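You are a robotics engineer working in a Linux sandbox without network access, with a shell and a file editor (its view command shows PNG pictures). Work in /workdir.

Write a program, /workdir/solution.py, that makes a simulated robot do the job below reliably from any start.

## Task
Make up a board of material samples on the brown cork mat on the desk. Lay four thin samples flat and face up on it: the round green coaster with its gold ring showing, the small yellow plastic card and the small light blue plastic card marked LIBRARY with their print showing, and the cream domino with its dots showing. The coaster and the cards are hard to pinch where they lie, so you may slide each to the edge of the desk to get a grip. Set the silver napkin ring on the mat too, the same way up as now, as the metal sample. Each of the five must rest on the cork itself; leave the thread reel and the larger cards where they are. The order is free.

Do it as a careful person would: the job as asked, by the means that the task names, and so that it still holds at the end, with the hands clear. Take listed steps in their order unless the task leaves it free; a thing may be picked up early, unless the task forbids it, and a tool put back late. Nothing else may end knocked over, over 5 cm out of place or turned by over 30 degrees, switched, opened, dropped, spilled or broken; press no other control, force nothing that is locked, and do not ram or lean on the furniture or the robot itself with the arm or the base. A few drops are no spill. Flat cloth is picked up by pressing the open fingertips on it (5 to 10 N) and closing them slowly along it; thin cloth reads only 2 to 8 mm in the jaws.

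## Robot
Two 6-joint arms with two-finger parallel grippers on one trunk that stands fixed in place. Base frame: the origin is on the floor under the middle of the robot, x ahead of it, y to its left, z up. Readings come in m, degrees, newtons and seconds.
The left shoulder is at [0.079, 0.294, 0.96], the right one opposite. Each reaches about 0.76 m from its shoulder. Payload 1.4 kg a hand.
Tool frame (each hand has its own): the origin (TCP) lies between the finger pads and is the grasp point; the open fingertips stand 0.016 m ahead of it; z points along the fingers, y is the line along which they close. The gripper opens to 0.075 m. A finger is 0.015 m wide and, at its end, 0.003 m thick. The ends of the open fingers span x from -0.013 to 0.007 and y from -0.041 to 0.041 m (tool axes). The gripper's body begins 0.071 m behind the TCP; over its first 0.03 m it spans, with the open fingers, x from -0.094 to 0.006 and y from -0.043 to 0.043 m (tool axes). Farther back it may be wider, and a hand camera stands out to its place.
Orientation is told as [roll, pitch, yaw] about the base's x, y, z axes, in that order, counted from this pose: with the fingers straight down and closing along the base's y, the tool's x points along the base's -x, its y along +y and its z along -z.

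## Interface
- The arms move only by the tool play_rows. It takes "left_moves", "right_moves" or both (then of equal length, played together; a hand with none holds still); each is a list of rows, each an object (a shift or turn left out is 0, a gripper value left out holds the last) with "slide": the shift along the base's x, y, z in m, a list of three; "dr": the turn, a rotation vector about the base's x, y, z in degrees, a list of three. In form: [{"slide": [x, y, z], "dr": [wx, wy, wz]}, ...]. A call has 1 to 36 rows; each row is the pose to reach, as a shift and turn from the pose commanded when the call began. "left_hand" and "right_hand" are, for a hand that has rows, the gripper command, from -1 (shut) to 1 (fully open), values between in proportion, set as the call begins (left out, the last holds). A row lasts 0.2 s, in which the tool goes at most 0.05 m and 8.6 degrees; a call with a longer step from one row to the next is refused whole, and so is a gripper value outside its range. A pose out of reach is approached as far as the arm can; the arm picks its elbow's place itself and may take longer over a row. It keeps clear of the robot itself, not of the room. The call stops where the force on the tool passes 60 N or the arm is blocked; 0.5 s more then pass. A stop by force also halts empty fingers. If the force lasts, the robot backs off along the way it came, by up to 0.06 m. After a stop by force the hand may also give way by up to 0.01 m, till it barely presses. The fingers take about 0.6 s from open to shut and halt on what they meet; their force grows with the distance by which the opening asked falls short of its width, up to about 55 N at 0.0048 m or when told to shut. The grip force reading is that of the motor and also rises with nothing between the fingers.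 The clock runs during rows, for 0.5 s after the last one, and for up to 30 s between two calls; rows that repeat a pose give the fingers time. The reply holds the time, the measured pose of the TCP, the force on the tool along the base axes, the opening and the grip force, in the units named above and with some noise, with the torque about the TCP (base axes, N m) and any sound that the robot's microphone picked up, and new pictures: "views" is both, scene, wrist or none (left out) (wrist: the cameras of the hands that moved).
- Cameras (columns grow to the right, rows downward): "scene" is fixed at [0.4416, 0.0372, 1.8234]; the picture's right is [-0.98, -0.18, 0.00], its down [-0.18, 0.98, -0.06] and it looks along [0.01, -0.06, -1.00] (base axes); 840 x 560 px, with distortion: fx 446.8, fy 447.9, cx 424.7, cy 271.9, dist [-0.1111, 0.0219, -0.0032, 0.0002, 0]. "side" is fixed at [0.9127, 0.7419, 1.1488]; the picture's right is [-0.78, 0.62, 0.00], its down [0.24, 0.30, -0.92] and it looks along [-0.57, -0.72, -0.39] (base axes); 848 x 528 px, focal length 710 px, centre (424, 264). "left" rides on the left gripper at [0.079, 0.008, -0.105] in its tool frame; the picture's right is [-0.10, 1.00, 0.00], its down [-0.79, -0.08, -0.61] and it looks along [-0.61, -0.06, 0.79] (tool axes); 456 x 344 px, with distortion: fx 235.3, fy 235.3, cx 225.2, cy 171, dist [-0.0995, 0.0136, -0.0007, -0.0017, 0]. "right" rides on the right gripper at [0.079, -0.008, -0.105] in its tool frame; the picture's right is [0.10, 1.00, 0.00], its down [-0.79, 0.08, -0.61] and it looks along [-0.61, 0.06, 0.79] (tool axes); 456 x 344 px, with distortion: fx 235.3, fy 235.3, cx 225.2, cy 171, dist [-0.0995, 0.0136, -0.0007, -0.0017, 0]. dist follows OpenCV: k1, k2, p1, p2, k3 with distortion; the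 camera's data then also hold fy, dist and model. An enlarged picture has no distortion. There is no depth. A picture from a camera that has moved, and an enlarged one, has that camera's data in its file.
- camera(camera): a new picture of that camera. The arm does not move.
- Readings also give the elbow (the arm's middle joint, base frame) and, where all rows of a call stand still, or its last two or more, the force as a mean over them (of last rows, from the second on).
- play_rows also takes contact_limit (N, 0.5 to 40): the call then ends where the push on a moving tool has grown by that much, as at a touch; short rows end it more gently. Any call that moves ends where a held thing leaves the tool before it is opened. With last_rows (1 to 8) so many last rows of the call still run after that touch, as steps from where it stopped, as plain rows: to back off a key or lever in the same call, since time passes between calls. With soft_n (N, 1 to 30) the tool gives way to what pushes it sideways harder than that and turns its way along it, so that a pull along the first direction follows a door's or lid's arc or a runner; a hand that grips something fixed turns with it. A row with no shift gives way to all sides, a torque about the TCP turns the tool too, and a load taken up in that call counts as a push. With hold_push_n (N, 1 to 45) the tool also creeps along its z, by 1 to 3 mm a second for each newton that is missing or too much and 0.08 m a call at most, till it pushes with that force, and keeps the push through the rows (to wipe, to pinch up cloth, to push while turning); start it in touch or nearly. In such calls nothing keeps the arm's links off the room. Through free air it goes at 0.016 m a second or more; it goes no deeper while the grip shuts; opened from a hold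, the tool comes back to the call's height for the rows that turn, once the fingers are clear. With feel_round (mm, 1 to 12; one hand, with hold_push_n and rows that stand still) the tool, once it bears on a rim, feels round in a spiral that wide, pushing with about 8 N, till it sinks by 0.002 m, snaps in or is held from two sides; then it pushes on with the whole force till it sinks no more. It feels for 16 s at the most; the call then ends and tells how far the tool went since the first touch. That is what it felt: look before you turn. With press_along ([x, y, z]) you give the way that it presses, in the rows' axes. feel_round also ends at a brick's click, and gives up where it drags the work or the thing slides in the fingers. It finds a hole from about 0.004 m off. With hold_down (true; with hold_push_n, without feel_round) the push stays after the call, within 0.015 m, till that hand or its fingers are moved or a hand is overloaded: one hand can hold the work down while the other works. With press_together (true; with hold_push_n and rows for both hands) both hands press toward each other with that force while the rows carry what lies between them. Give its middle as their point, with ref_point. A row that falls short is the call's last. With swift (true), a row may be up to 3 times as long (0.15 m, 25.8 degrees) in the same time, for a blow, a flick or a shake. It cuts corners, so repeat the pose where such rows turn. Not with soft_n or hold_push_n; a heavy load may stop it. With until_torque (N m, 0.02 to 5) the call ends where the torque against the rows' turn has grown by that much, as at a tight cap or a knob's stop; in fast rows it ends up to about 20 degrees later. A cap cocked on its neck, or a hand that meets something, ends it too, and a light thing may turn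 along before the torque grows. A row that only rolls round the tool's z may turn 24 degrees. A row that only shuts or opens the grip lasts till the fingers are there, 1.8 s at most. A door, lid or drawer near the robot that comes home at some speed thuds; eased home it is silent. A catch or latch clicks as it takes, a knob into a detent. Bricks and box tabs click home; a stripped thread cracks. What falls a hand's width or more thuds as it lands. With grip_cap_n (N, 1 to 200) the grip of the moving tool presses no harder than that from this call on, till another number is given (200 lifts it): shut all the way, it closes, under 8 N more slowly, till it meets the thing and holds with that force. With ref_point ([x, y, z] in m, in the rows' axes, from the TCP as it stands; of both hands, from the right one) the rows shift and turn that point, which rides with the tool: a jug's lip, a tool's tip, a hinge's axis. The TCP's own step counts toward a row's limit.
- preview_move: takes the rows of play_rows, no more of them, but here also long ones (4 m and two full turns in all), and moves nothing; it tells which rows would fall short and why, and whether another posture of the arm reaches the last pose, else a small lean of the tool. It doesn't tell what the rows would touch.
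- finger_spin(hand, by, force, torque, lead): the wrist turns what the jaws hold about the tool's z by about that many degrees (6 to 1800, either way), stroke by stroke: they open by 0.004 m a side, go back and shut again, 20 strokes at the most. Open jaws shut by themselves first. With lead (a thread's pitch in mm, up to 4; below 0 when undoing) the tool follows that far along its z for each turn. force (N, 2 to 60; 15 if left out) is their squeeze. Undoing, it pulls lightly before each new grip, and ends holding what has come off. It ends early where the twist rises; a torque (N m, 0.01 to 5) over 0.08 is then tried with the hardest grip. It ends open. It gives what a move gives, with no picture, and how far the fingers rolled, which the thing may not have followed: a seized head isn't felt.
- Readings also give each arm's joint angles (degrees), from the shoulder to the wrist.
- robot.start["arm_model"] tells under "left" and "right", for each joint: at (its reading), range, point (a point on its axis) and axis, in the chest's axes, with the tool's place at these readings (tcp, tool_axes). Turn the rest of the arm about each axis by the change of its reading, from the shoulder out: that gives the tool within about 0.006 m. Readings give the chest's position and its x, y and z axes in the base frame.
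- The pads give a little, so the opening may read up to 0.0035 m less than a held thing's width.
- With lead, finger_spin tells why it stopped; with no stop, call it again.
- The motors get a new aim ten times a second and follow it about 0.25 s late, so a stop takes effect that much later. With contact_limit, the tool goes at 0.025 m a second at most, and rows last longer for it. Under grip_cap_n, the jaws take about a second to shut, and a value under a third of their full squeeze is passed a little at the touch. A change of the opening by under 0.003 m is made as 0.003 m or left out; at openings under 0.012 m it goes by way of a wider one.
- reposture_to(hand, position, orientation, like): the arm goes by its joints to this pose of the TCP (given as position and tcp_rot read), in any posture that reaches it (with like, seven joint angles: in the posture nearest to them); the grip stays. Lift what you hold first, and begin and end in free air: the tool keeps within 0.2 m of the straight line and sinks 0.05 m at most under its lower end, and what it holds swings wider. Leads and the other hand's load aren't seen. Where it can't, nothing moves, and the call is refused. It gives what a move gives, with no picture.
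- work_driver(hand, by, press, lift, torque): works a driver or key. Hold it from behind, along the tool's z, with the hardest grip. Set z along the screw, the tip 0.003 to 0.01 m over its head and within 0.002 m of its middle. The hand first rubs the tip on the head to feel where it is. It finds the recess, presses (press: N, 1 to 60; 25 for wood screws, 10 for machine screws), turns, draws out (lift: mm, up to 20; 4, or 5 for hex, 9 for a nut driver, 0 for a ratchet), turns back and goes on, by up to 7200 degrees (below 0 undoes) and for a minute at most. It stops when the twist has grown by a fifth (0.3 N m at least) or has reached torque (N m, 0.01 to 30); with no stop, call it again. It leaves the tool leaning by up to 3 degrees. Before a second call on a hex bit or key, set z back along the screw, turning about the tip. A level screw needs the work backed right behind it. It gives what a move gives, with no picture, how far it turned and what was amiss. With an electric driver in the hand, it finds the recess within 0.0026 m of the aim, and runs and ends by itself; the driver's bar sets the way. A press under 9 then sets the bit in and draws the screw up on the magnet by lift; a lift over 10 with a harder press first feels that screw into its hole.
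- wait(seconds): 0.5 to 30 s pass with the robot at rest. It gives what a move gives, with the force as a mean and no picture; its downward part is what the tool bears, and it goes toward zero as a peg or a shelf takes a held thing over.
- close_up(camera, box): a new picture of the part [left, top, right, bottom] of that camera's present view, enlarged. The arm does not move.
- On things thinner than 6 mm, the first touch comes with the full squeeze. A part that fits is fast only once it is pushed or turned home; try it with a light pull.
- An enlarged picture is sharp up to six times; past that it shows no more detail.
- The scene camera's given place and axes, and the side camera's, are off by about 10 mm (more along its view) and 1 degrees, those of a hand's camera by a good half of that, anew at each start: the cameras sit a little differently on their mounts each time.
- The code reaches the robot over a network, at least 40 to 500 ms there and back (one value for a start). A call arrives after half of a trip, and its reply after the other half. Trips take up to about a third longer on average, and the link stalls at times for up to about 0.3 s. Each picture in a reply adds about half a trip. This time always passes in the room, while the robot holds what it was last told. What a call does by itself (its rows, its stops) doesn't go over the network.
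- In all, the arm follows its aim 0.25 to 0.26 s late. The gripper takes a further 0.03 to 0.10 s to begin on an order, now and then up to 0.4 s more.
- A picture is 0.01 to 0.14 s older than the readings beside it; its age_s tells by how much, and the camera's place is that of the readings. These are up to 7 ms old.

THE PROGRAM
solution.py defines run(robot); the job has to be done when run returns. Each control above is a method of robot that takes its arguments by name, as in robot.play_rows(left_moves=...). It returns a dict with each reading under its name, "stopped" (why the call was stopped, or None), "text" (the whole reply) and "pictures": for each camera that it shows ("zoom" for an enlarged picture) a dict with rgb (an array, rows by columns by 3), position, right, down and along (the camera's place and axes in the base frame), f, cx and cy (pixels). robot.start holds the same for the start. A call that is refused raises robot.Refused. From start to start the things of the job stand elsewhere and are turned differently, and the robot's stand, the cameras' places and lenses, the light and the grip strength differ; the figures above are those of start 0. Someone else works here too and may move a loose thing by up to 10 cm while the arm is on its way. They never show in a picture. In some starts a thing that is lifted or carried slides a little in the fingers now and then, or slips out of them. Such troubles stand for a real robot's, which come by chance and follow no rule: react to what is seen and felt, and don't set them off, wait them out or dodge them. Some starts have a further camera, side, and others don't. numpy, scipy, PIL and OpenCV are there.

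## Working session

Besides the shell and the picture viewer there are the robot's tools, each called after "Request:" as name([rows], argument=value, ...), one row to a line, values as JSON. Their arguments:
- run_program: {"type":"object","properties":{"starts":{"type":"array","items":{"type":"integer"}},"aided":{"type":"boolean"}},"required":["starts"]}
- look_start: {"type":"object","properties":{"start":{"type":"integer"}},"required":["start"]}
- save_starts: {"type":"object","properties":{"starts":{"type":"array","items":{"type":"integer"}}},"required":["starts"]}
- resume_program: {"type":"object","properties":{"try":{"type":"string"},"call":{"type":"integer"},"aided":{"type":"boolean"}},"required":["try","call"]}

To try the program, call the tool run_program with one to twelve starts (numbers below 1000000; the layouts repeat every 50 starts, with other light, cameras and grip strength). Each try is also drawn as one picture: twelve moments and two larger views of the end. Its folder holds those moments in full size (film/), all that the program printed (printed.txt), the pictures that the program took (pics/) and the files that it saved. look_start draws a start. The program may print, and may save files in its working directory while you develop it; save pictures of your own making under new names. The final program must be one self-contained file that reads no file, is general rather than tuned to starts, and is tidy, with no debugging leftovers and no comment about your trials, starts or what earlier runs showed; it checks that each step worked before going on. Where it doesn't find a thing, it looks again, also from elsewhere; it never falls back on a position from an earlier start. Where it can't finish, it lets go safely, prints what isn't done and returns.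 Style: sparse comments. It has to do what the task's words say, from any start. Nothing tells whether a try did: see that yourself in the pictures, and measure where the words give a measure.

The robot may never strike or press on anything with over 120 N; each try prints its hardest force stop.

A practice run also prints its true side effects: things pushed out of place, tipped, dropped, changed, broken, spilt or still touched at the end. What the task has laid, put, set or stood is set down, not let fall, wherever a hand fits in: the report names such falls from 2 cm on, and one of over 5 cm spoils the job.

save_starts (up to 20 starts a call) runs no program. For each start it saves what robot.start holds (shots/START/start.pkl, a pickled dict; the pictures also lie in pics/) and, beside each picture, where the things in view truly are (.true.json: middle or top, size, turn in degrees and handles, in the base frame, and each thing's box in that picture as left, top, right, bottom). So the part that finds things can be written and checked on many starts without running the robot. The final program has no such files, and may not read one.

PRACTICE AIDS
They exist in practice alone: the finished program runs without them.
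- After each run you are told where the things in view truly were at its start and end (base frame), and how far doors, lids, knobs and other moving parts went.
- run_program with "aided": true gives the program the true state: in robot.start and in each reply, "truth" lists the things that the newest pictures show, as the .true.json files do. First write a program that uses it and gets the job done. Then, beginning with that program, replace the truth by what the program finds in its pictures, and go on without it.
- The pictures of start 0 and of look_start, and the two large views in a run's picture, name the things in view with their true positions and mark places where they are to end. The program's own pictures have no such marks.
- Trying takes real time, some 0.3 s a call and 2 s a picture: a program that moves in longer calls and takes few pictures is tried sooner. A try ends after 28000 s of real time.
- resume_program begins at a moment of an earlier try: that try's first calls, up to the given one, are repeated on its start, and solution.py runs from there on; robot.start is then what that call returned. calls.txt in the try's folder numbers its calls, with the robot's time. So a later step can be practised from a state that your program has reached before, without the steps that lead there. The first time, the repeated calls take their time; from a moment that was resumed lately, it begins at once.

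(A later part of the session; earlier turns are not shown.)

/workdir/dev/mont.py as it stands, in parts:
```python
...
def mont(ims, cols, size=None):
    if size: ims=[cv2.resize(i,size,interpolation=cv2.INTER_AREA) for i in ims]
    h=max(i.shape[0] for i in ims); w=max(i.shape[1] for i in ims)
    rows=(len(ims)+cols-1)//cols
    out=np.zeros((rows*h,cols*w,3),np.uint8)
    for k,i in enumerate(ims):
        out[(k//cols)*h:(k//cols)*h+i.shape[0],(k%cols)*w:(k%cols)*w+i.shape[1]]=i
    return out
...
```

View /workdir/view/a.png

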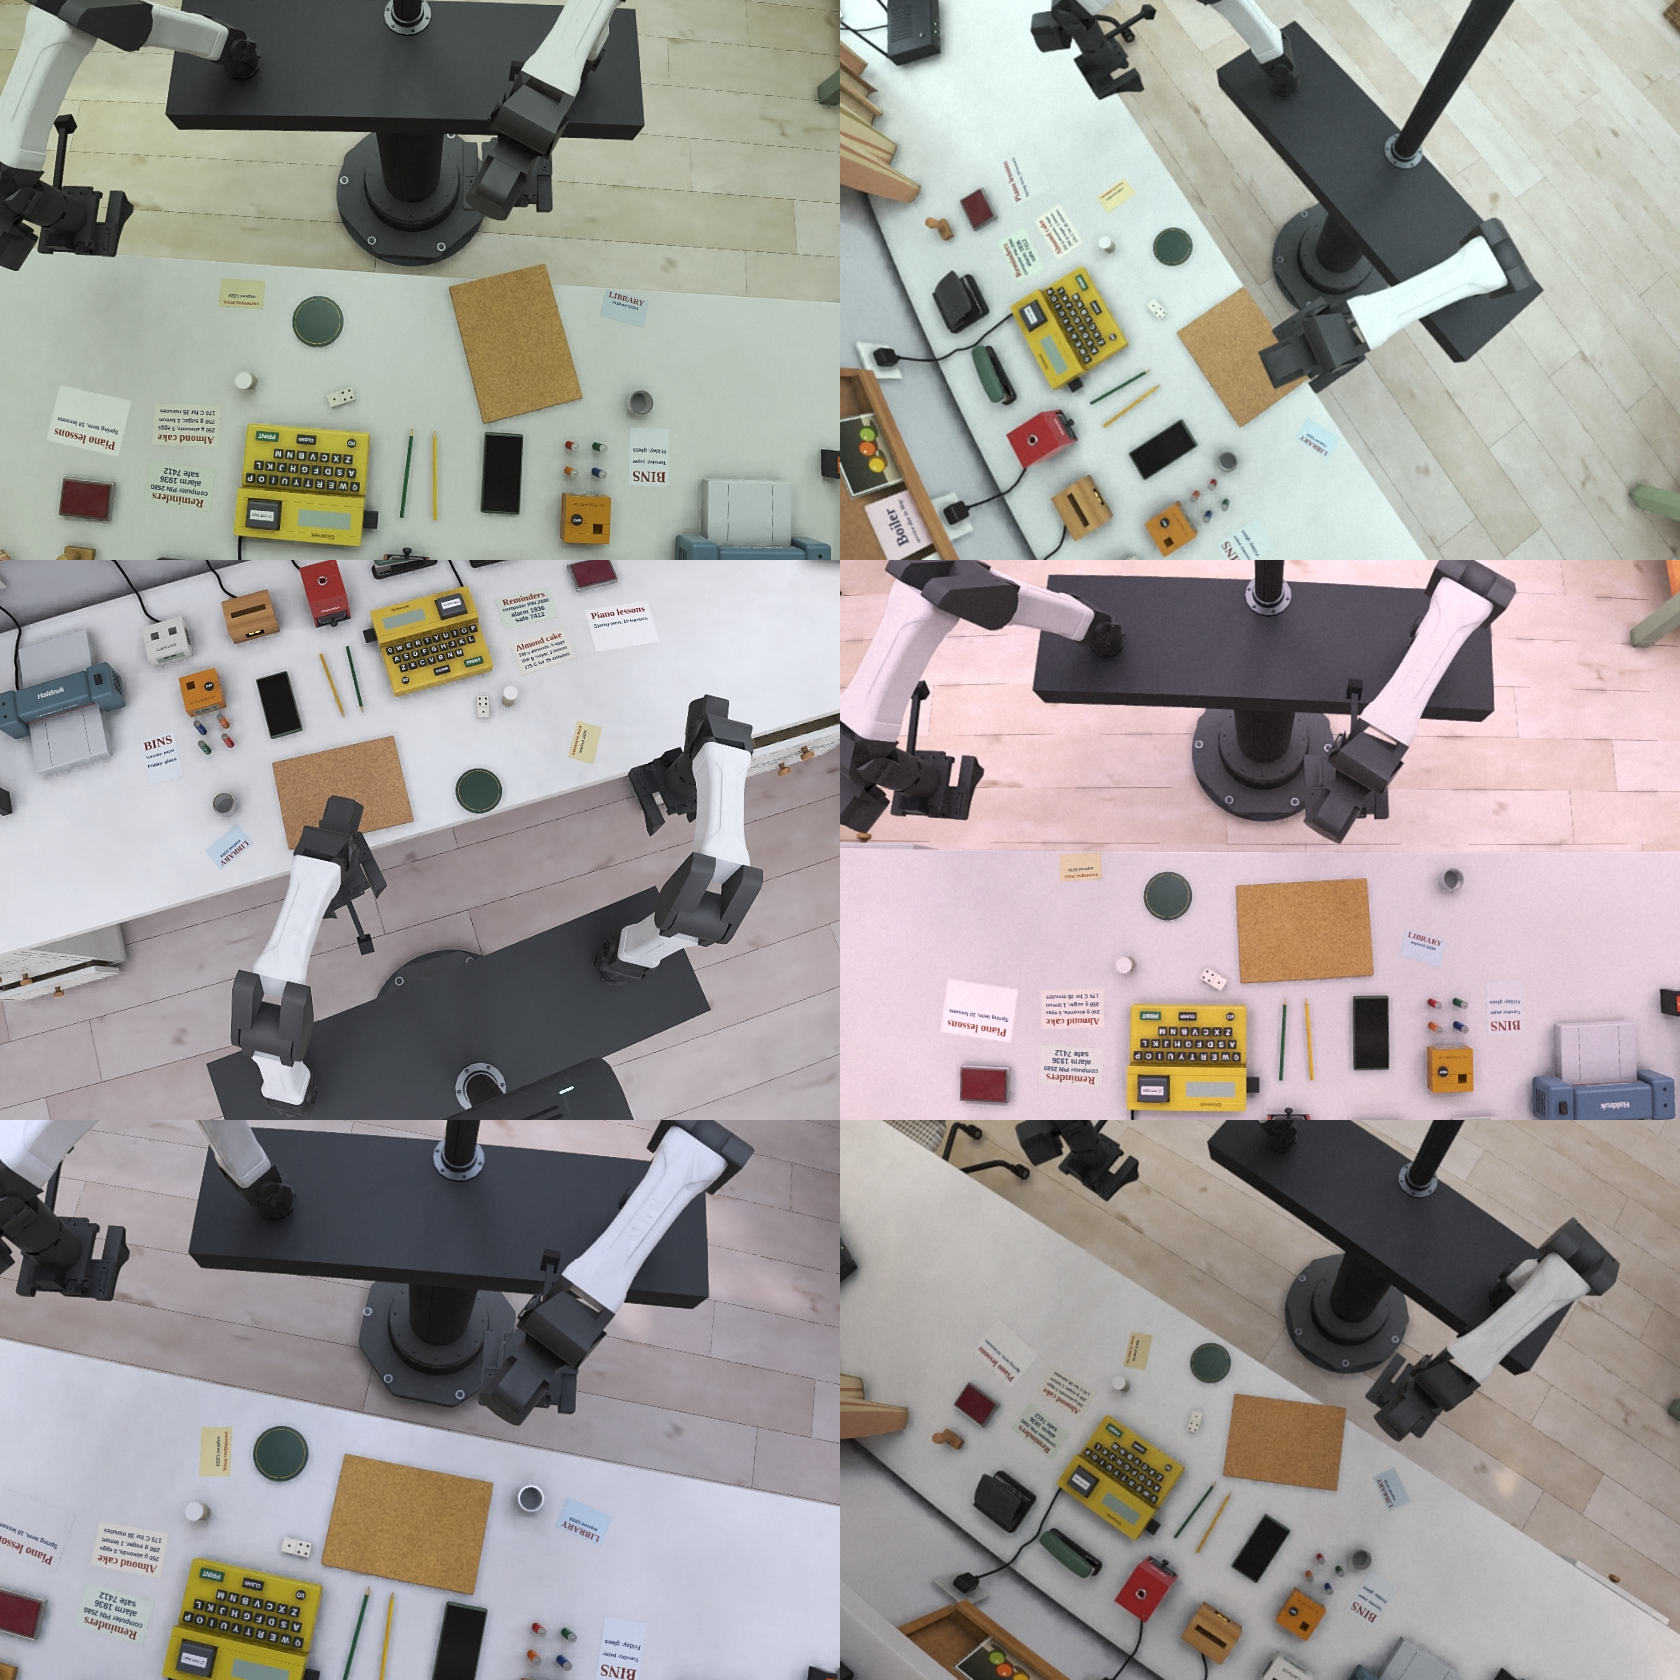

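```bash
cd /workdir; python3 -c "
import json,pickle,os
import numpy as np
names=set()
for s in range(40):
    t=json.load(open(f'shots/{s}/pics/000_scene.true.json'))['things']
    d=pickle.load(open(f'shots/{s}/start.pkl','rb'))
    for x in t: names.add((x['name'],tuple(x.get('size',()))))
    p=d['pictures']['scene']
    if s>15: print(s,'|'.join(f\"{x['name'][:2]} {x['centre'][0]:.3f} {x['centre'][1]:.3f} {x.get('yaw',0):.0f}\" for x in t if 'centre' in x and x['name'][:4] in 'coas cork expi domi napk'), t[0]['foot_top_z'][0], [x.get('tilt') for x in t[:6] if x.get('tilt')!=0])
print(sorted(names))
for s in range(0,40,2):
    d=pickle.load(open(f'shots/{s}/start.pkl','rb'))
    p=d['pictures']['scene']; q=d['pictures'].get('side'); l=d['pictures']['left']
    print(s,p['position'],p['along'].round(2),p['f'],p['rgb'].shape[:2],p.get('dist')[:2],q['position'].round(2),q['f'],l['f'],l['rgb'].shape[:2],d['left_position'],d['right_position'])
"; cat shots/16/pics/000_scene.true.json
```

```text
16 co 0.489 -0.111 -27|co 0.500 0.085 13|ex 0.538 -0.345 -150|ex 0.460 0.403 -131|do 0.641 -0.189 59|na 0.580 0.290 -121 0.731 []
17 co 0.614 -0.135 -41|co 0.577 0.094 25|ex 0.552 -0.355 140|ex 0.579 0.433 -117|do 0.648 -0.249 147|na 0.670 0.326 35 0.726 []
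18 co 0.513 -0.241 -176|co 0.605 -0.025 68|ex 0.532 -0.494 71|ex 0.608 0.297 78|do 0.622 -0.306 -93|na 0.674 0.251 -96 0.73 []
19 co 0.593 -0.183 5|co 0.575 0.050 172|ex 0.552 -0.392 -152|ex 0.507 0.379 158|do 0.695 -0.124 -8|na 0.621 0.346 56 0.736 []
20 co 0.549 -0.171 153|co 0.542 0.095 75|ex 0.471 -0.319 173|ex 0.469 0.420 -151|do 0.674 -0.193 -140|na 0.632 0.398 -118 0.736 []
21 co 0.475 -0.272 91|co 0.501 -0.018 -89|ex 0.535 -0.437 70|ex 0.483 0.354 -148|do 0.573 -0.228 -85|na 0.620 0.264 -34 0.725 []
22 co 0.499 -0.250 -107|co 0.509 0.085 168|ex 0.401 -0.377 -168|ex 0.492 0.345 156|do 0.632 -0.199 162|na 0.512 0.252 -81 0.732 []
23 co 0.528 -0.103 106|co 0.519 0.165 179|ex 0.571 -0.278 -56|ex 0.501 0.482 -112|do 0.631 -0.097 69|na 0.520 0.332 169 0.737 []
24 co 0.510 -0.153 2|co 0.605 0.076 -97|ex 0.587 -0.325 -49|ex 0.514 0.280 141|do 0.674 -0.238 152|na 0.696 0.327 -148 0.727 []
25 co 0.455 -0.084 -26|co 0.501 0.114 -176|ex 0.527 -0.300 14|ex 0.461 0.267 5|do 0.496 -0.218 43|na 0.491 0.357 -164 0.743 []
26 co 0.535 -0.236 -40|co 0.586 0.054 -180|ex 0.580 -0.356 -28|ex 0.664 0.236 158|do 0.675 -0.101 76|na 0.603 0.405 111 0.743 []
27 co 0.456 -0.179 119|co 0.455 0.092 -87|ex 0.524 -0.345 -82|ex 0.508 0.402 -44|do 0.629 -0.086 -86|na 0.535 0.271 49 0.737 []
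28 co 0.516 -0.164 -79|co 0.574 0.074 -92|ex 0.560 -0.448 41|ex 0.454 0.305 100|do 0.640 -0.167 -106|na 0.543 0.315 -140 0.725 []
29 co 0.558 -0.083 92|co 0.601 0.126 -85|ex 0.592 -0.254 3|ex 0.550 0.470 71|do 0.613 -0.166 161|na 0.706 0.333 -57 0.728 []
30 co 0.502 -0.102 87|co 0.505 0.167 -71|ex 0.523 -0.338 56|ex 0.418 0.411 -179|do 0.640 -0.108 162|na 0.523 0.420 72 0.742 []
31 co 0.462 -0.288 -123|co 0.528 0.031 101|ex 0.503 -0.478 -170|ex 0.574 0.298 -31|do 0.616 -0.272 18|na 0.477 0.237 69 0.742 []
32 co 0.452 -0.047 121|co 0.487 0.143 2|ex 0.554 -0.363 -108|ex 0.510 0.386 76|do 0.549 -0.243 -60|na 0.594 0.375 96 0.743 []
33 co 0.561 -0.193 -177|co 0.510 0.189 101|ex 0.586 -0.307 75|ex 0.447 0.412 -113|do 0.674 -0.160 134|na 0.604 0.386 -45 0.734 []
34 co 0.518 -0.115 -17|co 0.482 0.101 91|ex 0.532 -0.286 135|ex 0.477 0.424 -167|do 0.557 -0.211 32|na 0.541 0.320 172 0.736 []
35 co 0.546 -0.154 83|co 0.612 0.080 85|ex 0.537 -0.368 157|ex 0.565 0.280 69|do 0.687 -0.220 -174|na 0.629 0.387 -143 0.74 []
36 co 0.583 -0.164 103|co 0.503 0.065 -95|ex 0.501 -0.306 -16|ex 0.537 0.396 114|do 0.642 -0.061 42|na 0.459 0.296 180 0.731 []
37 co 0.497 -0.223 -61|co 0.545 0.065 179|ex 0.524 -0.362 7|ex 0.461 0.250 175|do 0.523 -0.100 100|na 0.585 0.310 77 0.735 []
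38 co 0.560 -0.205 92|co 0.602 0.057 92|ex 0.547 -0.416 -28|ex 0.479 0.243 -176|do 0.656 -0.165 -63|na 0.597 0.376 -30 0.744 []
39 co 0.522 -0.181 106|co 0.559 0.021 173|ex 0.581 -0.292 -178|ex 0.563 0.354 -134|do 0.717 -0.165 82|na 0.598 0.236 -125 0.73 []
[('blunt pencil', (0.157, 0.007, 0.007)), ('coaster', (0.096, 0.096, 0.006)), ('cork mat', (0.26, 0.19, 0.007)), ('domino', (0.048, 0.024, 0.008)), ('expired card', (0.085, 0.054, 0.001)), ('label printer b key', ()), ('label printer c key', ()), ('label printer clear button', ()), ('label printer n key', ()), ('label printer power button', ()), ('label printer print button', ()), ('label printer v key', ()), ('label printer x key', ()), ('label printer z key', ()), ('lesson bill', (0.148, 0.105, 0.001)), ('mobile phone', (0.07, 0.009, 0.142)), ('napkin ring', (0.045, 0.045, 0.028)), ('rechargeable battery', (0.014, 0.014, 0.049)), ('recipe card', (0.127, 0.076, 0.001)), ('thread reel', (0.03, 0.03, 0.045))]
0 [0.4416 0.0372 1.8234] [ 0.01 -0.06 -1.  ] 446.8 (560, 840) [-0.1111  0.0219] [0.91 0.74 1.15] 709.8 235.3 (344, 456) [0.3452, 0.1932, 0.9207] [0.3478, -0.5079, 0.9196]
2 [0.5191 0.1977 1.7955] [-0.13 -0.18 -0.97] 458.1 (560, 840) [-0.1111  0.0219] [0.57 1.14 1.39] 725.3 235.3 (344, 456) [0.3611, 0.2103, 0.98] [0.3373, -0.5093, 0.9187]
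4 [0.5558 0.0127 1.8102] [-0.15 -0.   -0.99] 552.0 (560, 840) [-0.1111  0.0219] [0.02 0.75 1.09] 725.3 235.3 (344, 456) [0.3114, 0.1232, 0.9519] [0.3415, -0.5062, 0.951]
6 [0.6221 0.1113 1.8239] [-0.12 -0.09 -0.99] 474.3 (560, 840) [-0.1111  0.0219] [ 0.61 -0.94  1.15] 725.3 235.3 (344, 456) [0.3505, 0.2369, 0.9096] [0.3518, -0.4981, 0.9434]
8 [0.7361 0.0507 1.7949] [-0.3  -0.08 -0.95] 634.7 (560, 840) [-0.1111  0.0219] [0.09 0.74 1.1 ] 725.3 235.3 (344, 456) [0.3716, 0.1278, 0.9248] [0.3277, -0.5264, 0.9486]
10 [0.3358 0.0587 1.8346] [ 0.12 -0.05 -0.99] 555.7 (560, 840) [-0.1111  0.0219] [ 0.94 -0.77  1.23] 718.8 235.3 (344, 456) [0.3106, 0.1208, 0.9749] [0.2652, -0.4593, 0.9734]
12 [0.5736 0.2849 1.7334] [-0.16 -0.3  -0.94] 514.6 (560, 840) [-0.1111  0.0219] [0.86 0.74 1.05] 712.4 235.3 (344, 456) [0.3164, 0.1019, 0.9636] [0.2504, -0.4779, 0.9648]
14 [ 0.7327 -0.0179  1.7743] [-0.32  0.02 -0.95] 598.6 (560, 840) [-0.1111  0.0219] [ 0.86 -0.74  1.25] 645.8 235.3 (344, 456) [0.3499, 0.182, 0.9381] [0.2763, -0.4439, 0.9985]
16 [0.5786 0.0298 1.8145] [-0.17 -0.03 -0.98] 630.7 (560, 840) [-0.1111  0.0219] [0.91 0.79 1.04] 725.3 235.3 (344, 456) [0.3925, 0.184, 0.9159] [0.2705, -0.4559, 0.9978]
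18 [ 0.5736 -0.3717  1.7626] [-0.12  0.28 -0.95] 472.1 (560, 840) [-0.1111  0.0219] [1.11 0.52 1.2 ] 671.5 235.3 (344, 456) [0.3234, 0.0763, 0.9159] [0.3254, -0.2231, 0.9999]
20 [ 0.5865 -0.0282  1.8304] [-0.17  0.03 -0.98] 573.0 (560, 840) [-0.1111  0.0219] [0.95 0.72 1.26] 613.6 235.3 (344, 456) [0.3413, 0.201, 0.9595] [0.2721, -0.4482, 0.9976]
22 [0.4264 0.0731 1.796 ] [-0.1  -0.08 -0.99] 512.6 (560, 840) [-0.1111  0.0219] [0.83 0.68 1.26] 586.2 235.3 (344, 456) [0.3597, 0.1625, 0.9173] [0.2558, -0.4746, 1.0127]
24 [0.4781 0.2996 1.724 ] [ 0.06 -0.33 -0.94] 524.1 (560, 840) [-0.1111  0.0219] [0.93 0.76 1.02] 700.9 235.3 (344, 456) [0.3597, 0.1627, 0.9394] [0.2941, -0.1582, 0.9754]
26 [0.7571 0.2143 1.7836] [-0.29 -0.17 -0.94] 584.4 (560, 840) [-0.1111  0.0219] [0.36 0.85 1.17] 725.3 235.3 (344, 456) [0.3626, 0.1585, 0.9283] [0.3316, -0.527, 0.9241]
28 [ 0.7695 -0.1601  1.7151] [-0.38  0.13 -0.92] 609.3 (560, 840) [-0.1111  0.0219] [ 0.82 -0.84  1.16] 615.7 235.3 (344, 456) [0.2984, 0.1515, 0.9995] [0.3505, -0.1817, 0.9457]
30 [ 0.7453 -0.0053  1.7629] [-0.36  0.06 -0.93] 613.2 (560, 840) [-0.1111  0.0219] [0.28 0.84 1.25] 582.6 235.3 (344, 456) [0.2795, 0.1816, 1.0041] [0.2839, -0.4324, 0.9763]
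32 [ 0.5514 -0.0655  1.8059] [-0.13  0.09 -0.99] 532.2 (560, 840) [-0.1111  0.0219] [ 0.16 -0.86  1.07] 725.3 235.3 (344, 456) [0.3038, 0.1405, 0.9573] [0.308, -0.1219, 0.973]
34 [ 0.5626 -0.1406  1.8342] [-0.18  0.19 -0.96] 553.3 (560, 840) [-0.1111  0.0219] [0.04 0.82 1.17] 725.3 235.3 (344, 456) [0.3086, 0.127, 0.9577] [0.3427, -0.5034, 0.9462]
36 [ 0.4995 -0.2087  1.8223] [-0.12  0.23 -0.97] 548.5 (560, 840) [-0.1111  0.0219] [0.79 0.79 1.23] 581.4 235.3 (344, 456) [0.2981, 0.1528, 1.009] [0.3448, -0.5076, 0.9117]
38 [0.8195 0.0296 1.773 ] [-0.35 -0.04 -0.94] 611.1 (560, 840) [-0.1111  0.0219] [0.79 0.82 1.05] 703.1 235.3 (344, 456) [0.3562, 0.1717, 0.9295] [0.3195, -0.5307, 0.9548]
{"time_s": 0.0, "things": [{"name": "coaster", "centre": [0.489, -0.111, 0.734], "size": [0.096, 0.096, 0.006], "yaw": -27.0, "tilt": 0, "foot_top_z": [0.731, 0.737], "box": [340, 289, 395, 344]}, {"name": "cork mat", "centre": [0.5, 0.085, 0.734], "size": [0.26, 0.19, 0.007], "yaw": 13.0, "tilt": 0, "foot_top_z": [0.731, 0.738], "box": [420, 266, 541, 423]}, {"name": "expired card", "centre": [0.538, -0.345, 0.731], "size": [0.085, 0.054, 0.001], "yaw": -150.0, "tilt": 0, "foot_top_z": [0.731, 0.732], "box": [211, 292, 254, 348]}, {"name": "expired card", "centre": [0.46, 0.403, 0.731], "size": [0.085, 0.054, 0.001], "yaw": -131.0, "tilt": 0, "foot_top_z": [0.731, 0.732], "box": [635, 322, 690, 381]}, {"name": "domino", "centre": [0.641, -0.189, 0.735], "size": [0.048, 0.024, 0.008], "yaw": 59.0, "tilt": 0, "foot_top_z": [0.731, 0.739], "box": [291, 381, 321, 410]}, {"name": "napkin ring", "centre": [0.58, 0.29, 0.745], "size": [0.045, 0.045, 0.028], "yaw": -121.0, "tilt": 0, "foot_top_z": [0.731, 0.759], "box": [577, 396, 606, 425]}, {"name": "rechargeable battery", "centre": [0.669, 0.332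, 0.755], "size": [0.014, 0.014, 0.049], "yaw": -89.0, "tilt": 0, "foot_top_z": [0.731, 0.78], "box": [602, 462, 619, 475]}, {"name": "rechargeable battery", "centre": [0.668, 0.382, 0.755], "size": [0.014, 0.014, 0.049], "yaw": -89.0, "tilt": 0, "foot_top_z": [0.731, 0.78], "box": [631, 466, 649, 480]}, {"name": "mobile phone", "centre": [0.728, 0.213, 0.735], "size": [0.07, 0.009, 0.142], "yaw": -89.0, "tilt": 90, "foot_top_z": [0.731, 0.74], "box": [505, 445, 558, 537]}, {"name": "rechargeable battery", "centre": [0.714, 0.333, 0.755], "size": [0.014, 0.014, 0.049], "yaw": -89.0, "tilt": 0, "foot_top_z": [0.731, 0.78], "box": [598, 489, 615, 504]}, {"name": "blunt pencil", "centre": [0.742, 0.094, 0.734], "size": [0.157, 0.007, 0.007], "yaw": -175.0, "tilt": 0, "foot_top_z": [0.731, 0.738], "box": [454, 439, 465, 535]}, {"name": "rechargeable battery", "centre": [0.713, 0.383, 0.755], "size": [0.014, 0.014, 0.049], "yaw": -89.0, "tilt": 0, "foot_top_z": [0.731, 0.78], "box": [627, 493, 645, 507]}, {"name": "label printer power button", "centre": [0.698, -0.058, 0.763], "handles": [[0.698, -0.058, 0.766]], "moves": "slides", "axis": [0.0, 0.0, -1.0], "now": -0.0, "shut_open": [0.0, 0.002], "box": [369, 441, 379, 450]}, {"name": "blunt pencil", "centre": [0.743, 0.044, 0.734], "size": [0.157, 0.007, 0.007], "yaw": 178.0, "tilt": 0, "foot_top_z": [0.731, 0.738], "box": [418, 435, 440, 529]}, {"name": "label printer z key", "centre": [0.726, -0.061, 0.763], "handles": [[0.726, -0.061, 0.766]], "moves": "slides", "axis": [0.0, 0.0, -1.0], "now": -0.0, "shut_open": [0.0, 0.002], "box": [363, 456, 374, 467]}]}
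```

```bash
cd /workdir; cat > dev/geo.py <<'E'
import numpy as np, cv2, pickle, json
def project(p, P):
    d=np.asarray(P,float)-np.asarray(p['position'])
    z=d@np.asarray(p['along']); x=d@np.asarray(p['right'])/z; y=d@np.asarray(p['down'])/z
    if p.get('dist') is not None:
        k1,k2,p1,p2,k3=p['dist']; r=x*x+y*y; s=1+k1*r+k2*r*r+k3*r**3
        x,y=x*s+2*p1*x*y+p2*(r+2*x*x), y*s+p1*(r+2*y*y)+2*p2*x*y
    return np.stack([p['f']*x+p['cx'],p.get('fy',p['f'])*y+p['cy']],-1)
def ortho(p,z,x0=0.3,x1=0.85,y0=-0.65,y1=0.65,res=0.002):
    xs=np.arange(x1,x0,-res); ys=np.arange(y1,y0,-res)
    X,Y=np.meshgrid(xs,ys,indexing='ij')
    uv=project(p,np.stack([X,Y,np.full_like(X,z)],-1)).astype(np.float32)
    return cv2.remap(p['rgb'],uv[...,0],uv[...,1],cv2.INTER_LINEAR)
def load(s):
    d=pickle.load(open(f'/workdir/shots/{s}/start.pkl','rb'))
    t=json.load(open(f'/workdir/shots/{s}/pics/000_scene.true.json'))['things']
    return d,t
E
cd dev; python3 -c "
from geo import *; from mont import mont
ims=[]
for s in range(40):
    d,t=load(s); im=ortho(d['pictures']['scene'],t[0]['foot_top_z'][0],res=0.0027)[...,::-1].copy()
    cv2.putText(im,str(s),(5,20),0,0.7,(0,0,255),2); ims.append(im)
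cv2.imwrite('../view/a.png',mont(ims,4))
"
```

```text
(no output)
```

View /workdir/view/a.png

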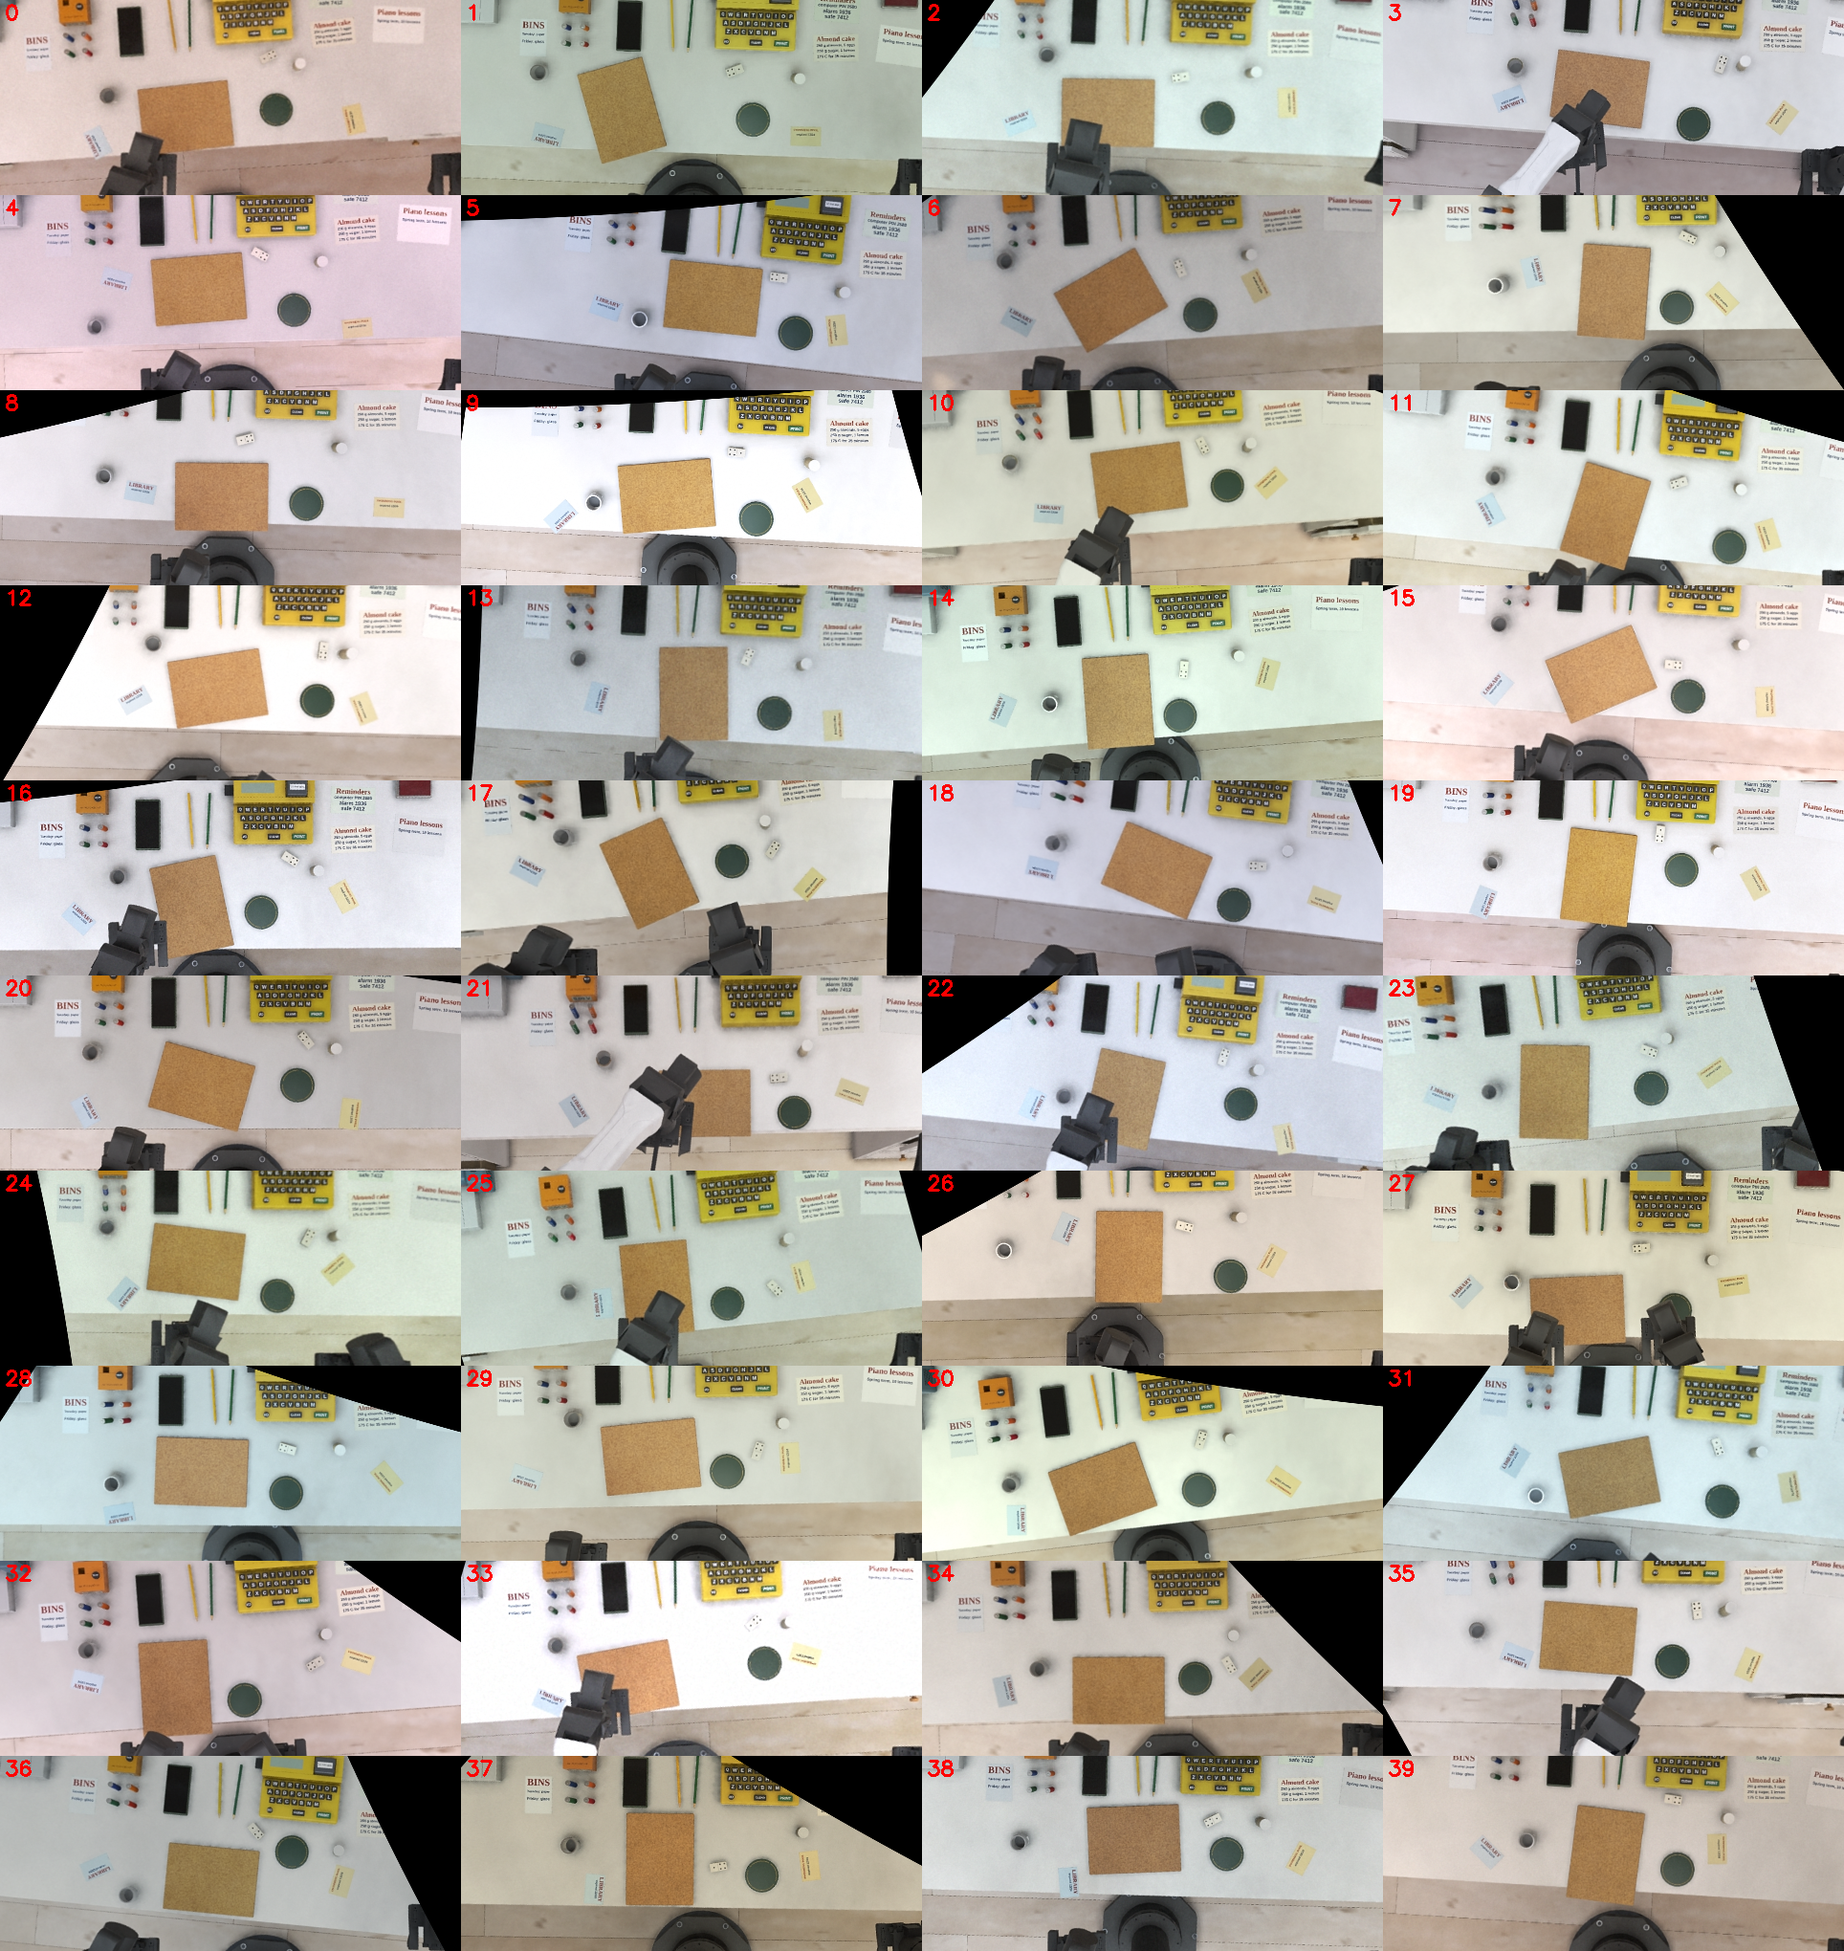

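```bash
cd /workdir/dev; cat > kin.py <<'E'
import numpy as np
from scipy.spatial.transform import Rotation as Rot
def rot(v): return Rot.from_rotvec(v).as_matrix()
class Kin:
    def __init__(s,start,side):
        m=start['arm_model'][side]; k=[0,1,3,4,5,6]
        s.at=np.radians(np.array(m['at'])[k]); s.rng=np.radians(np.array(m['range'])[k])
        s.o=np.array(start['chest position'])
        s.pt=np.array(m['point'])[k]+s.o; s.ax=np.array(m['axis'])[k]; s.ax/=np.linalg.norm(s.ax,axis=1)[:,None]
        s.tcp=np.array(m['tcp'])+s.o; s.R=Rot.from_matrix(np.array(m['tool_axes']).T).as_matrix()
    def fk(s,q):
        R=np.eye(3); t=np.zeros(3); P=[];A=[]
        for i in range(6):
            P.append(R@s.pt[i]+t); A.append(R@s.ax[i])
            Q=rot(s.ax[i]*(q[i]-s.at[i])); t=t+R@(s.pt[i]-Q@s.pt[i]); R=R@Q
        return R@s.tcp+t,R@s.R,np.array(P),np.array(A)
    def ik(s,p,R,q=None,n=60):
        q=s.at.copy() if q is None else q.copy()
        for _ in range(n):
            x,Q,P,A=s.fk(q); e=np.r_[p-x,0.2*Rot.from_matrix(R@Q.T).as_rotvec()]
            if np.linalg.norm(e)<1e-4: break
            J=np.r_[np.cross(A,x-P).T,0.2*A.T]
            d=J.T@np.linalg.solve(J@J.T+1e-4*np.eye(6),e); q=q+d*min(1,0.4/np.abs(d).max())
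        return q,np.linalg.norm(e)
def pinchR(yaw,pitch,sgn):
    y,p=np.radians([yaw,pitch]); z=np.array([np.cos(y)*np.cos(p),np.sin(y)*np.cos(p),-np.sin(p)])
    u=sgn*np.array([np.cos(y)*np.sin(p),np.sin(y)*np.sin(p),np.cos(p)])
    return np.c_[np.cross(u,z),u,z]
E
python3 -c "
from kin import *; from geo import *
np.set_printoptions(precision=3,suppress=True)
d,t=load(0); K=Kin(d,'left')
print(K.R, np.array(d['arm_model']['left']['tool_axes']))
print(K.fk(np.radians([0,0,90,0,90,0])))
for x in (0.37,0.43,0.50):
  for y in (0.5,0.4,0.3,0.2,0.1,-0.1,-0.2,-0.3):
    out=[]
    for yaw in (-60,-45,-30,-15,0,15,30,45,60):
        best=None;q=None
        for pitch in range(80,-1,-5):
            q,e=K.ik(np.array([x,y,0.75]),pinchR(yaw,pitch,1),q)
            m=np.minimum(q-K.rng[:,0],K.rng[:,1]-q)[:5].min()
            if e<1e-3 and m>0.03: best=pitch
        out.append(best)
    print(x,y,out)
"
```

```text
[[-1.     0.     0.003]
 [ 0.     1.     0.006]
 [-0.003  0.007 -1.   ]] [[-1.     0.    -0.003]
 [ 0.     1.     0.006]
 [ 0.003  0.006 -1.   ]]
(array([0.565, 0.3  , 1.24 ]), array([[ 0.,  0.,  1.],
       [-0.,  1., -0.],
       [-1., -0.,  0.]]), array([[0.06 , 0.3  , 0.919],
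       [0.08 , 0.3  , 0.96 ],
       [0.08 , 0.3  , 1.224],
       [0.325, 0.3  , 1.284],
       [0.399, 0.3  , 1.324],
       [0.434, 0.3  , 1.284]]), array([[ 0.,  0., -1.],
       [-0.,  1.,  0.],
       [-0.,  1.,  0.],
       [-0.,  1.,  0.],
       [-0., -0.,  1.],
       [-1.,  0., -0.]]))
0.37 0.5 [20, 10, 5, 15, 30, 35, 35, 30, 20]
0.37 0.4 [5, 0, 15, 35, 40, 40, 35, 25, 10]
0.37 0.3 [5, 20, 40, 40, 40, 35, 20, 10, 5]
0.37 0.2 [25, 35, 40, 40, 30, 20, 10, 5, 10]
0.37 0.1 [30, 35, 35, 25, 15, 10, 5, 10, 25]
0.37 -0.1 [20, 15, 10, 5, 0, 5, None, None, None]
0.37 -0.2 [None, None, None, None, 25, None, None, None, None]
0.37 -0.3 [0, 0, 5, None, None, None, None, None, None]
0.43 0.5 [20, 5, 5, 15, 25, 30, 25, 20, 15]
0.43 0.4 [5, 5, 20, 30, 35, 30, 25, 20, 10]
0.43 0.3 [5, 20, 30, 35, 35, 30, 20, 10, 5]
0.43 0.2 [20, 30, 35, 30, 25, 20, 10, 5, 10]
0.43 0.1 [25, 30, 30, 25, 15, 10, 5, 10, 30]
0.43 -0.1 [15, 10, 5, 80, None, 55, None, None, None]
0.43 -0.2 [70, 0, 0, None, 10, None, None, None, None]
0.43 -0.3 [45, 0, None, None, None, None, None, None, None]
0.5 0.5 [20, 5, 5, 15, 20, 20, 20, 15, 5]
0.5 0.4 [5, 5, 15, 20, 25, 25, 20, 10, 5]
0.5 0.3 [5, 15, 25, 25, 25, 20, 15, 5, 5]
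0.5 0.2 [10, 20, 25, 25, 20, 15, 5, 0, 10]
0.5 0.1 [15, 20, 20, 20, 10, 5, 0, 5, 50]
0.5 -0.1 [5, None, 0, 0, 0, 0, None, None, None]
0.5 -0.2 [None, 0, None, 0, None, None, None, None, None]
0.5 -0.3 [5, None, None, None, None, None, None, None, None]
```

```bash
cd /workdir; cat > dev/base.py <<'E'
import pickle
import numpy as np, cv2
from scipy.spatial.transform import Rotation as Rot
np.set_printoptions(precision=4,suppress=True,linewidth=200)
DOWN=np.diag([-1.,1.,-1.])
def pinchR(yaw,pitch,sgn):
    y,p=np.radians([yaw,pitch]); z=np.array([np.cos(y)*np.cos(p),np.sin(y)*np.cos(p),-np.sin(p)])
    u=sgn*np.array([np.cos(y)*np.sin(p),np.sin(y)*np.sin(p),np.cos(p)])
    return np.c_[np.cross(u,z),u,z]
def downR(yaw=0,lean=0,roll=0):
    return Rot.from_euler('xyz',[roll,-lean,yaw],degrees=True).as_matrix()@DOWN
class B:
    def __init__(s,robot):
        s.r=robot; s.last=robot.start; s.log=[]
    def pose(s,a):
        return np.array(s.last[a+'_position']),Rot.from_euler('xyz',s.last[a+'_tcp_rot'],degrees=True).as_matrix()@DOWN
    def play(s,a,rows,grip=None,**kw):
        kw[a+'_moves']=[{'slide':[float(v) for v in d],'dr':[float(v) for v in w]} for d,w in rows]
        if grip is not None: kw[a+'_hand']=float(grip)
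        s.last=s.r.play_rows(**kw); return s.last
    def rel(s,a,d,w=(0,0,0),step=0.04,turn=8,hold=0,**kw):
        d=np.array(d,float); w=np.array(w,float)
        n=int(max(1,np.ceil(np.linalg.norm(d)/step),np.ceil(np.linalg.norm(w)/turn)))
        return s.play(a,[(d*k/n,w*k/n) for k in range(1,n+1)]+[(d,w)]*hold,**kw)
    def go(s,a,p,R,**kw):
        p0,R0=s.pose(a); r=s.rel(a,np.array(p)-p0,Rot.from_matrix(R@R0.T).as_rotvec(degrees=True),**kw)
        p0,R0=s.pose(a)
        print('go',a,'err mm',((p0-p)*1000).round(1),'deg',Rot.from_matrix(R0@R.T).as_rotvec(degrees=True).round(1),'F',r[a+'_contact_force'],r['stopped'],'t',r['time_s'])
        return r
    def show(s,a,tag=''):
        r=s.last; print(tag,r['time_s'],r[a+'_position'],r[a+'_tcp_rot'],'F',r[a+'_contact_force'],'T',r[a+'_wrist_torque'],'w',r[a+'_gripper_width'],r[a+'_grasp_force'],r['stopped'])
    def snap(s,cam,tag,box=None):
        r=s.r.camera(camera=cam) if box is None else s.r.close_up(camera=cam,box=[int(b) for b in box])
        p=list(r['pictures'].values())[0]
        s.log.append((tag,cam,p,{k:v for k,v in s.last.items() if k!='pictures'},r.get('truth')))
        return r,p
    def zoom(s,cam,P,half,tag):
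        p=s.r.start['pictures'][cam]; u,v=project(p,P); h,w=p['rgb'].shape[:2]
        u=np.clip(u,half*1.5,w-half*1.5); v=np.clip(v,half,h-half)
        return s.snap(cam,tag,[u-half*1.5,v-half,u+half*1.5,v+half])
    def save(s): pickle.dump(s.log,open('log.pkl','wb'))
def project(p, P):
    d=np.asarray(P,float)-np.asarray(p['position'])
    z=d@np.asarray(p['along']); x=d@np.asarray(p['right'])/z; y=d@np.asarray(p['down'])/z
    if p.get('dist') is not None:
        k1,k2,p1,p2,k3=p['dist']; r=x*x+y*y; s=1+k1*r+k2*r*r+k3*r**3
        x,y=x*s+2*p1*x*y+p2*(r+2*x*x), y*s+p1*(r+2*y*y)+2*p2*x*y
    return np.stack([p['f']*x+p['cx'],p.get('fy',p['f'])*y+p['cy']],-1)
E
cat dev/base.py > solution.py; cat >> solution.py <<'E'
def run(robot):
    b=B(robot)
    try:
        r=b.go('left',[0.25,0.42,0.98],downR()); print(r['text'])
        r,p=b.snap('scene','full'); print(r['text'],list(r))
        for box in ([300,110,460,280],[300,260,460,470],[380,110,500,170]):
            r,p=b.snap('scene','z',box); print(r['text'],{k:(v if k!='rgb' else v.shape) for k,v in p.items()})
        b.zoom('side',[0.44,0.38,0.736],60,'edge')
        r,p=b.snap('left','fing',[130,100,320,230]); print({k:(v if k!='rgb' else v.shape) for k,v in p.items()})
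        b.rel('left',[0,0,0],grip=0,hold=3); b.show('left'); b.snap('left','fing',[130,100,320,230])
        b.rel('left',[0,0,0],grip=-1,hold=3); b.show('left'); b.snap('left','fing',[130,100,320,230])
        b.rel('left',[0,0,0],grip=1)
        for P,R in [([0.5,0.25,0.9],downR()),([0.55,0.25,0.82],downR()),([0.55,0.25,0.82],downR(-45)),([0.55,0.25,0.82],downR(45)),([0.6,0.2,0.85],downR(0,-15)),([0.6,0.05,0.85],downR(-20,0)),([0.47,0.35,0.8],downR()),([0.47,0.3,0.85],pinchR(-30,60,1)),([0.47,0.3,0.85],pinchR(-35,25,1))]:
            b.go('left',P,R); b.go('left',P,R); b.snap('left','pose')
        b.zoom('side',b.pose('left')[0],110,'hand')
        b.zoom('scene',b.pose('left')[0],60,'hand')
        b.go('left',[0.47,0.3,0.85],downR(),grip=-1)
        b.go('left',[0.5,0.3,0.77],downR())
        r=b.rel('left',[0,0,-0.04],step=0.004,contact_limit=5); print(r['text'])
        b.zoom('side',b.pose('left')[0],50,'touch')
        for k in range(5):
            b.rel('left',[0,0,-0.004]); b.show('left','dn')
        for k in range(10):
            b.rel('left',[0,0,0.004]); b.show('left','up')
        b.rel('left',[0,0,0.1])
    finally:
        b.save()
E
```

```text
(no output)
```

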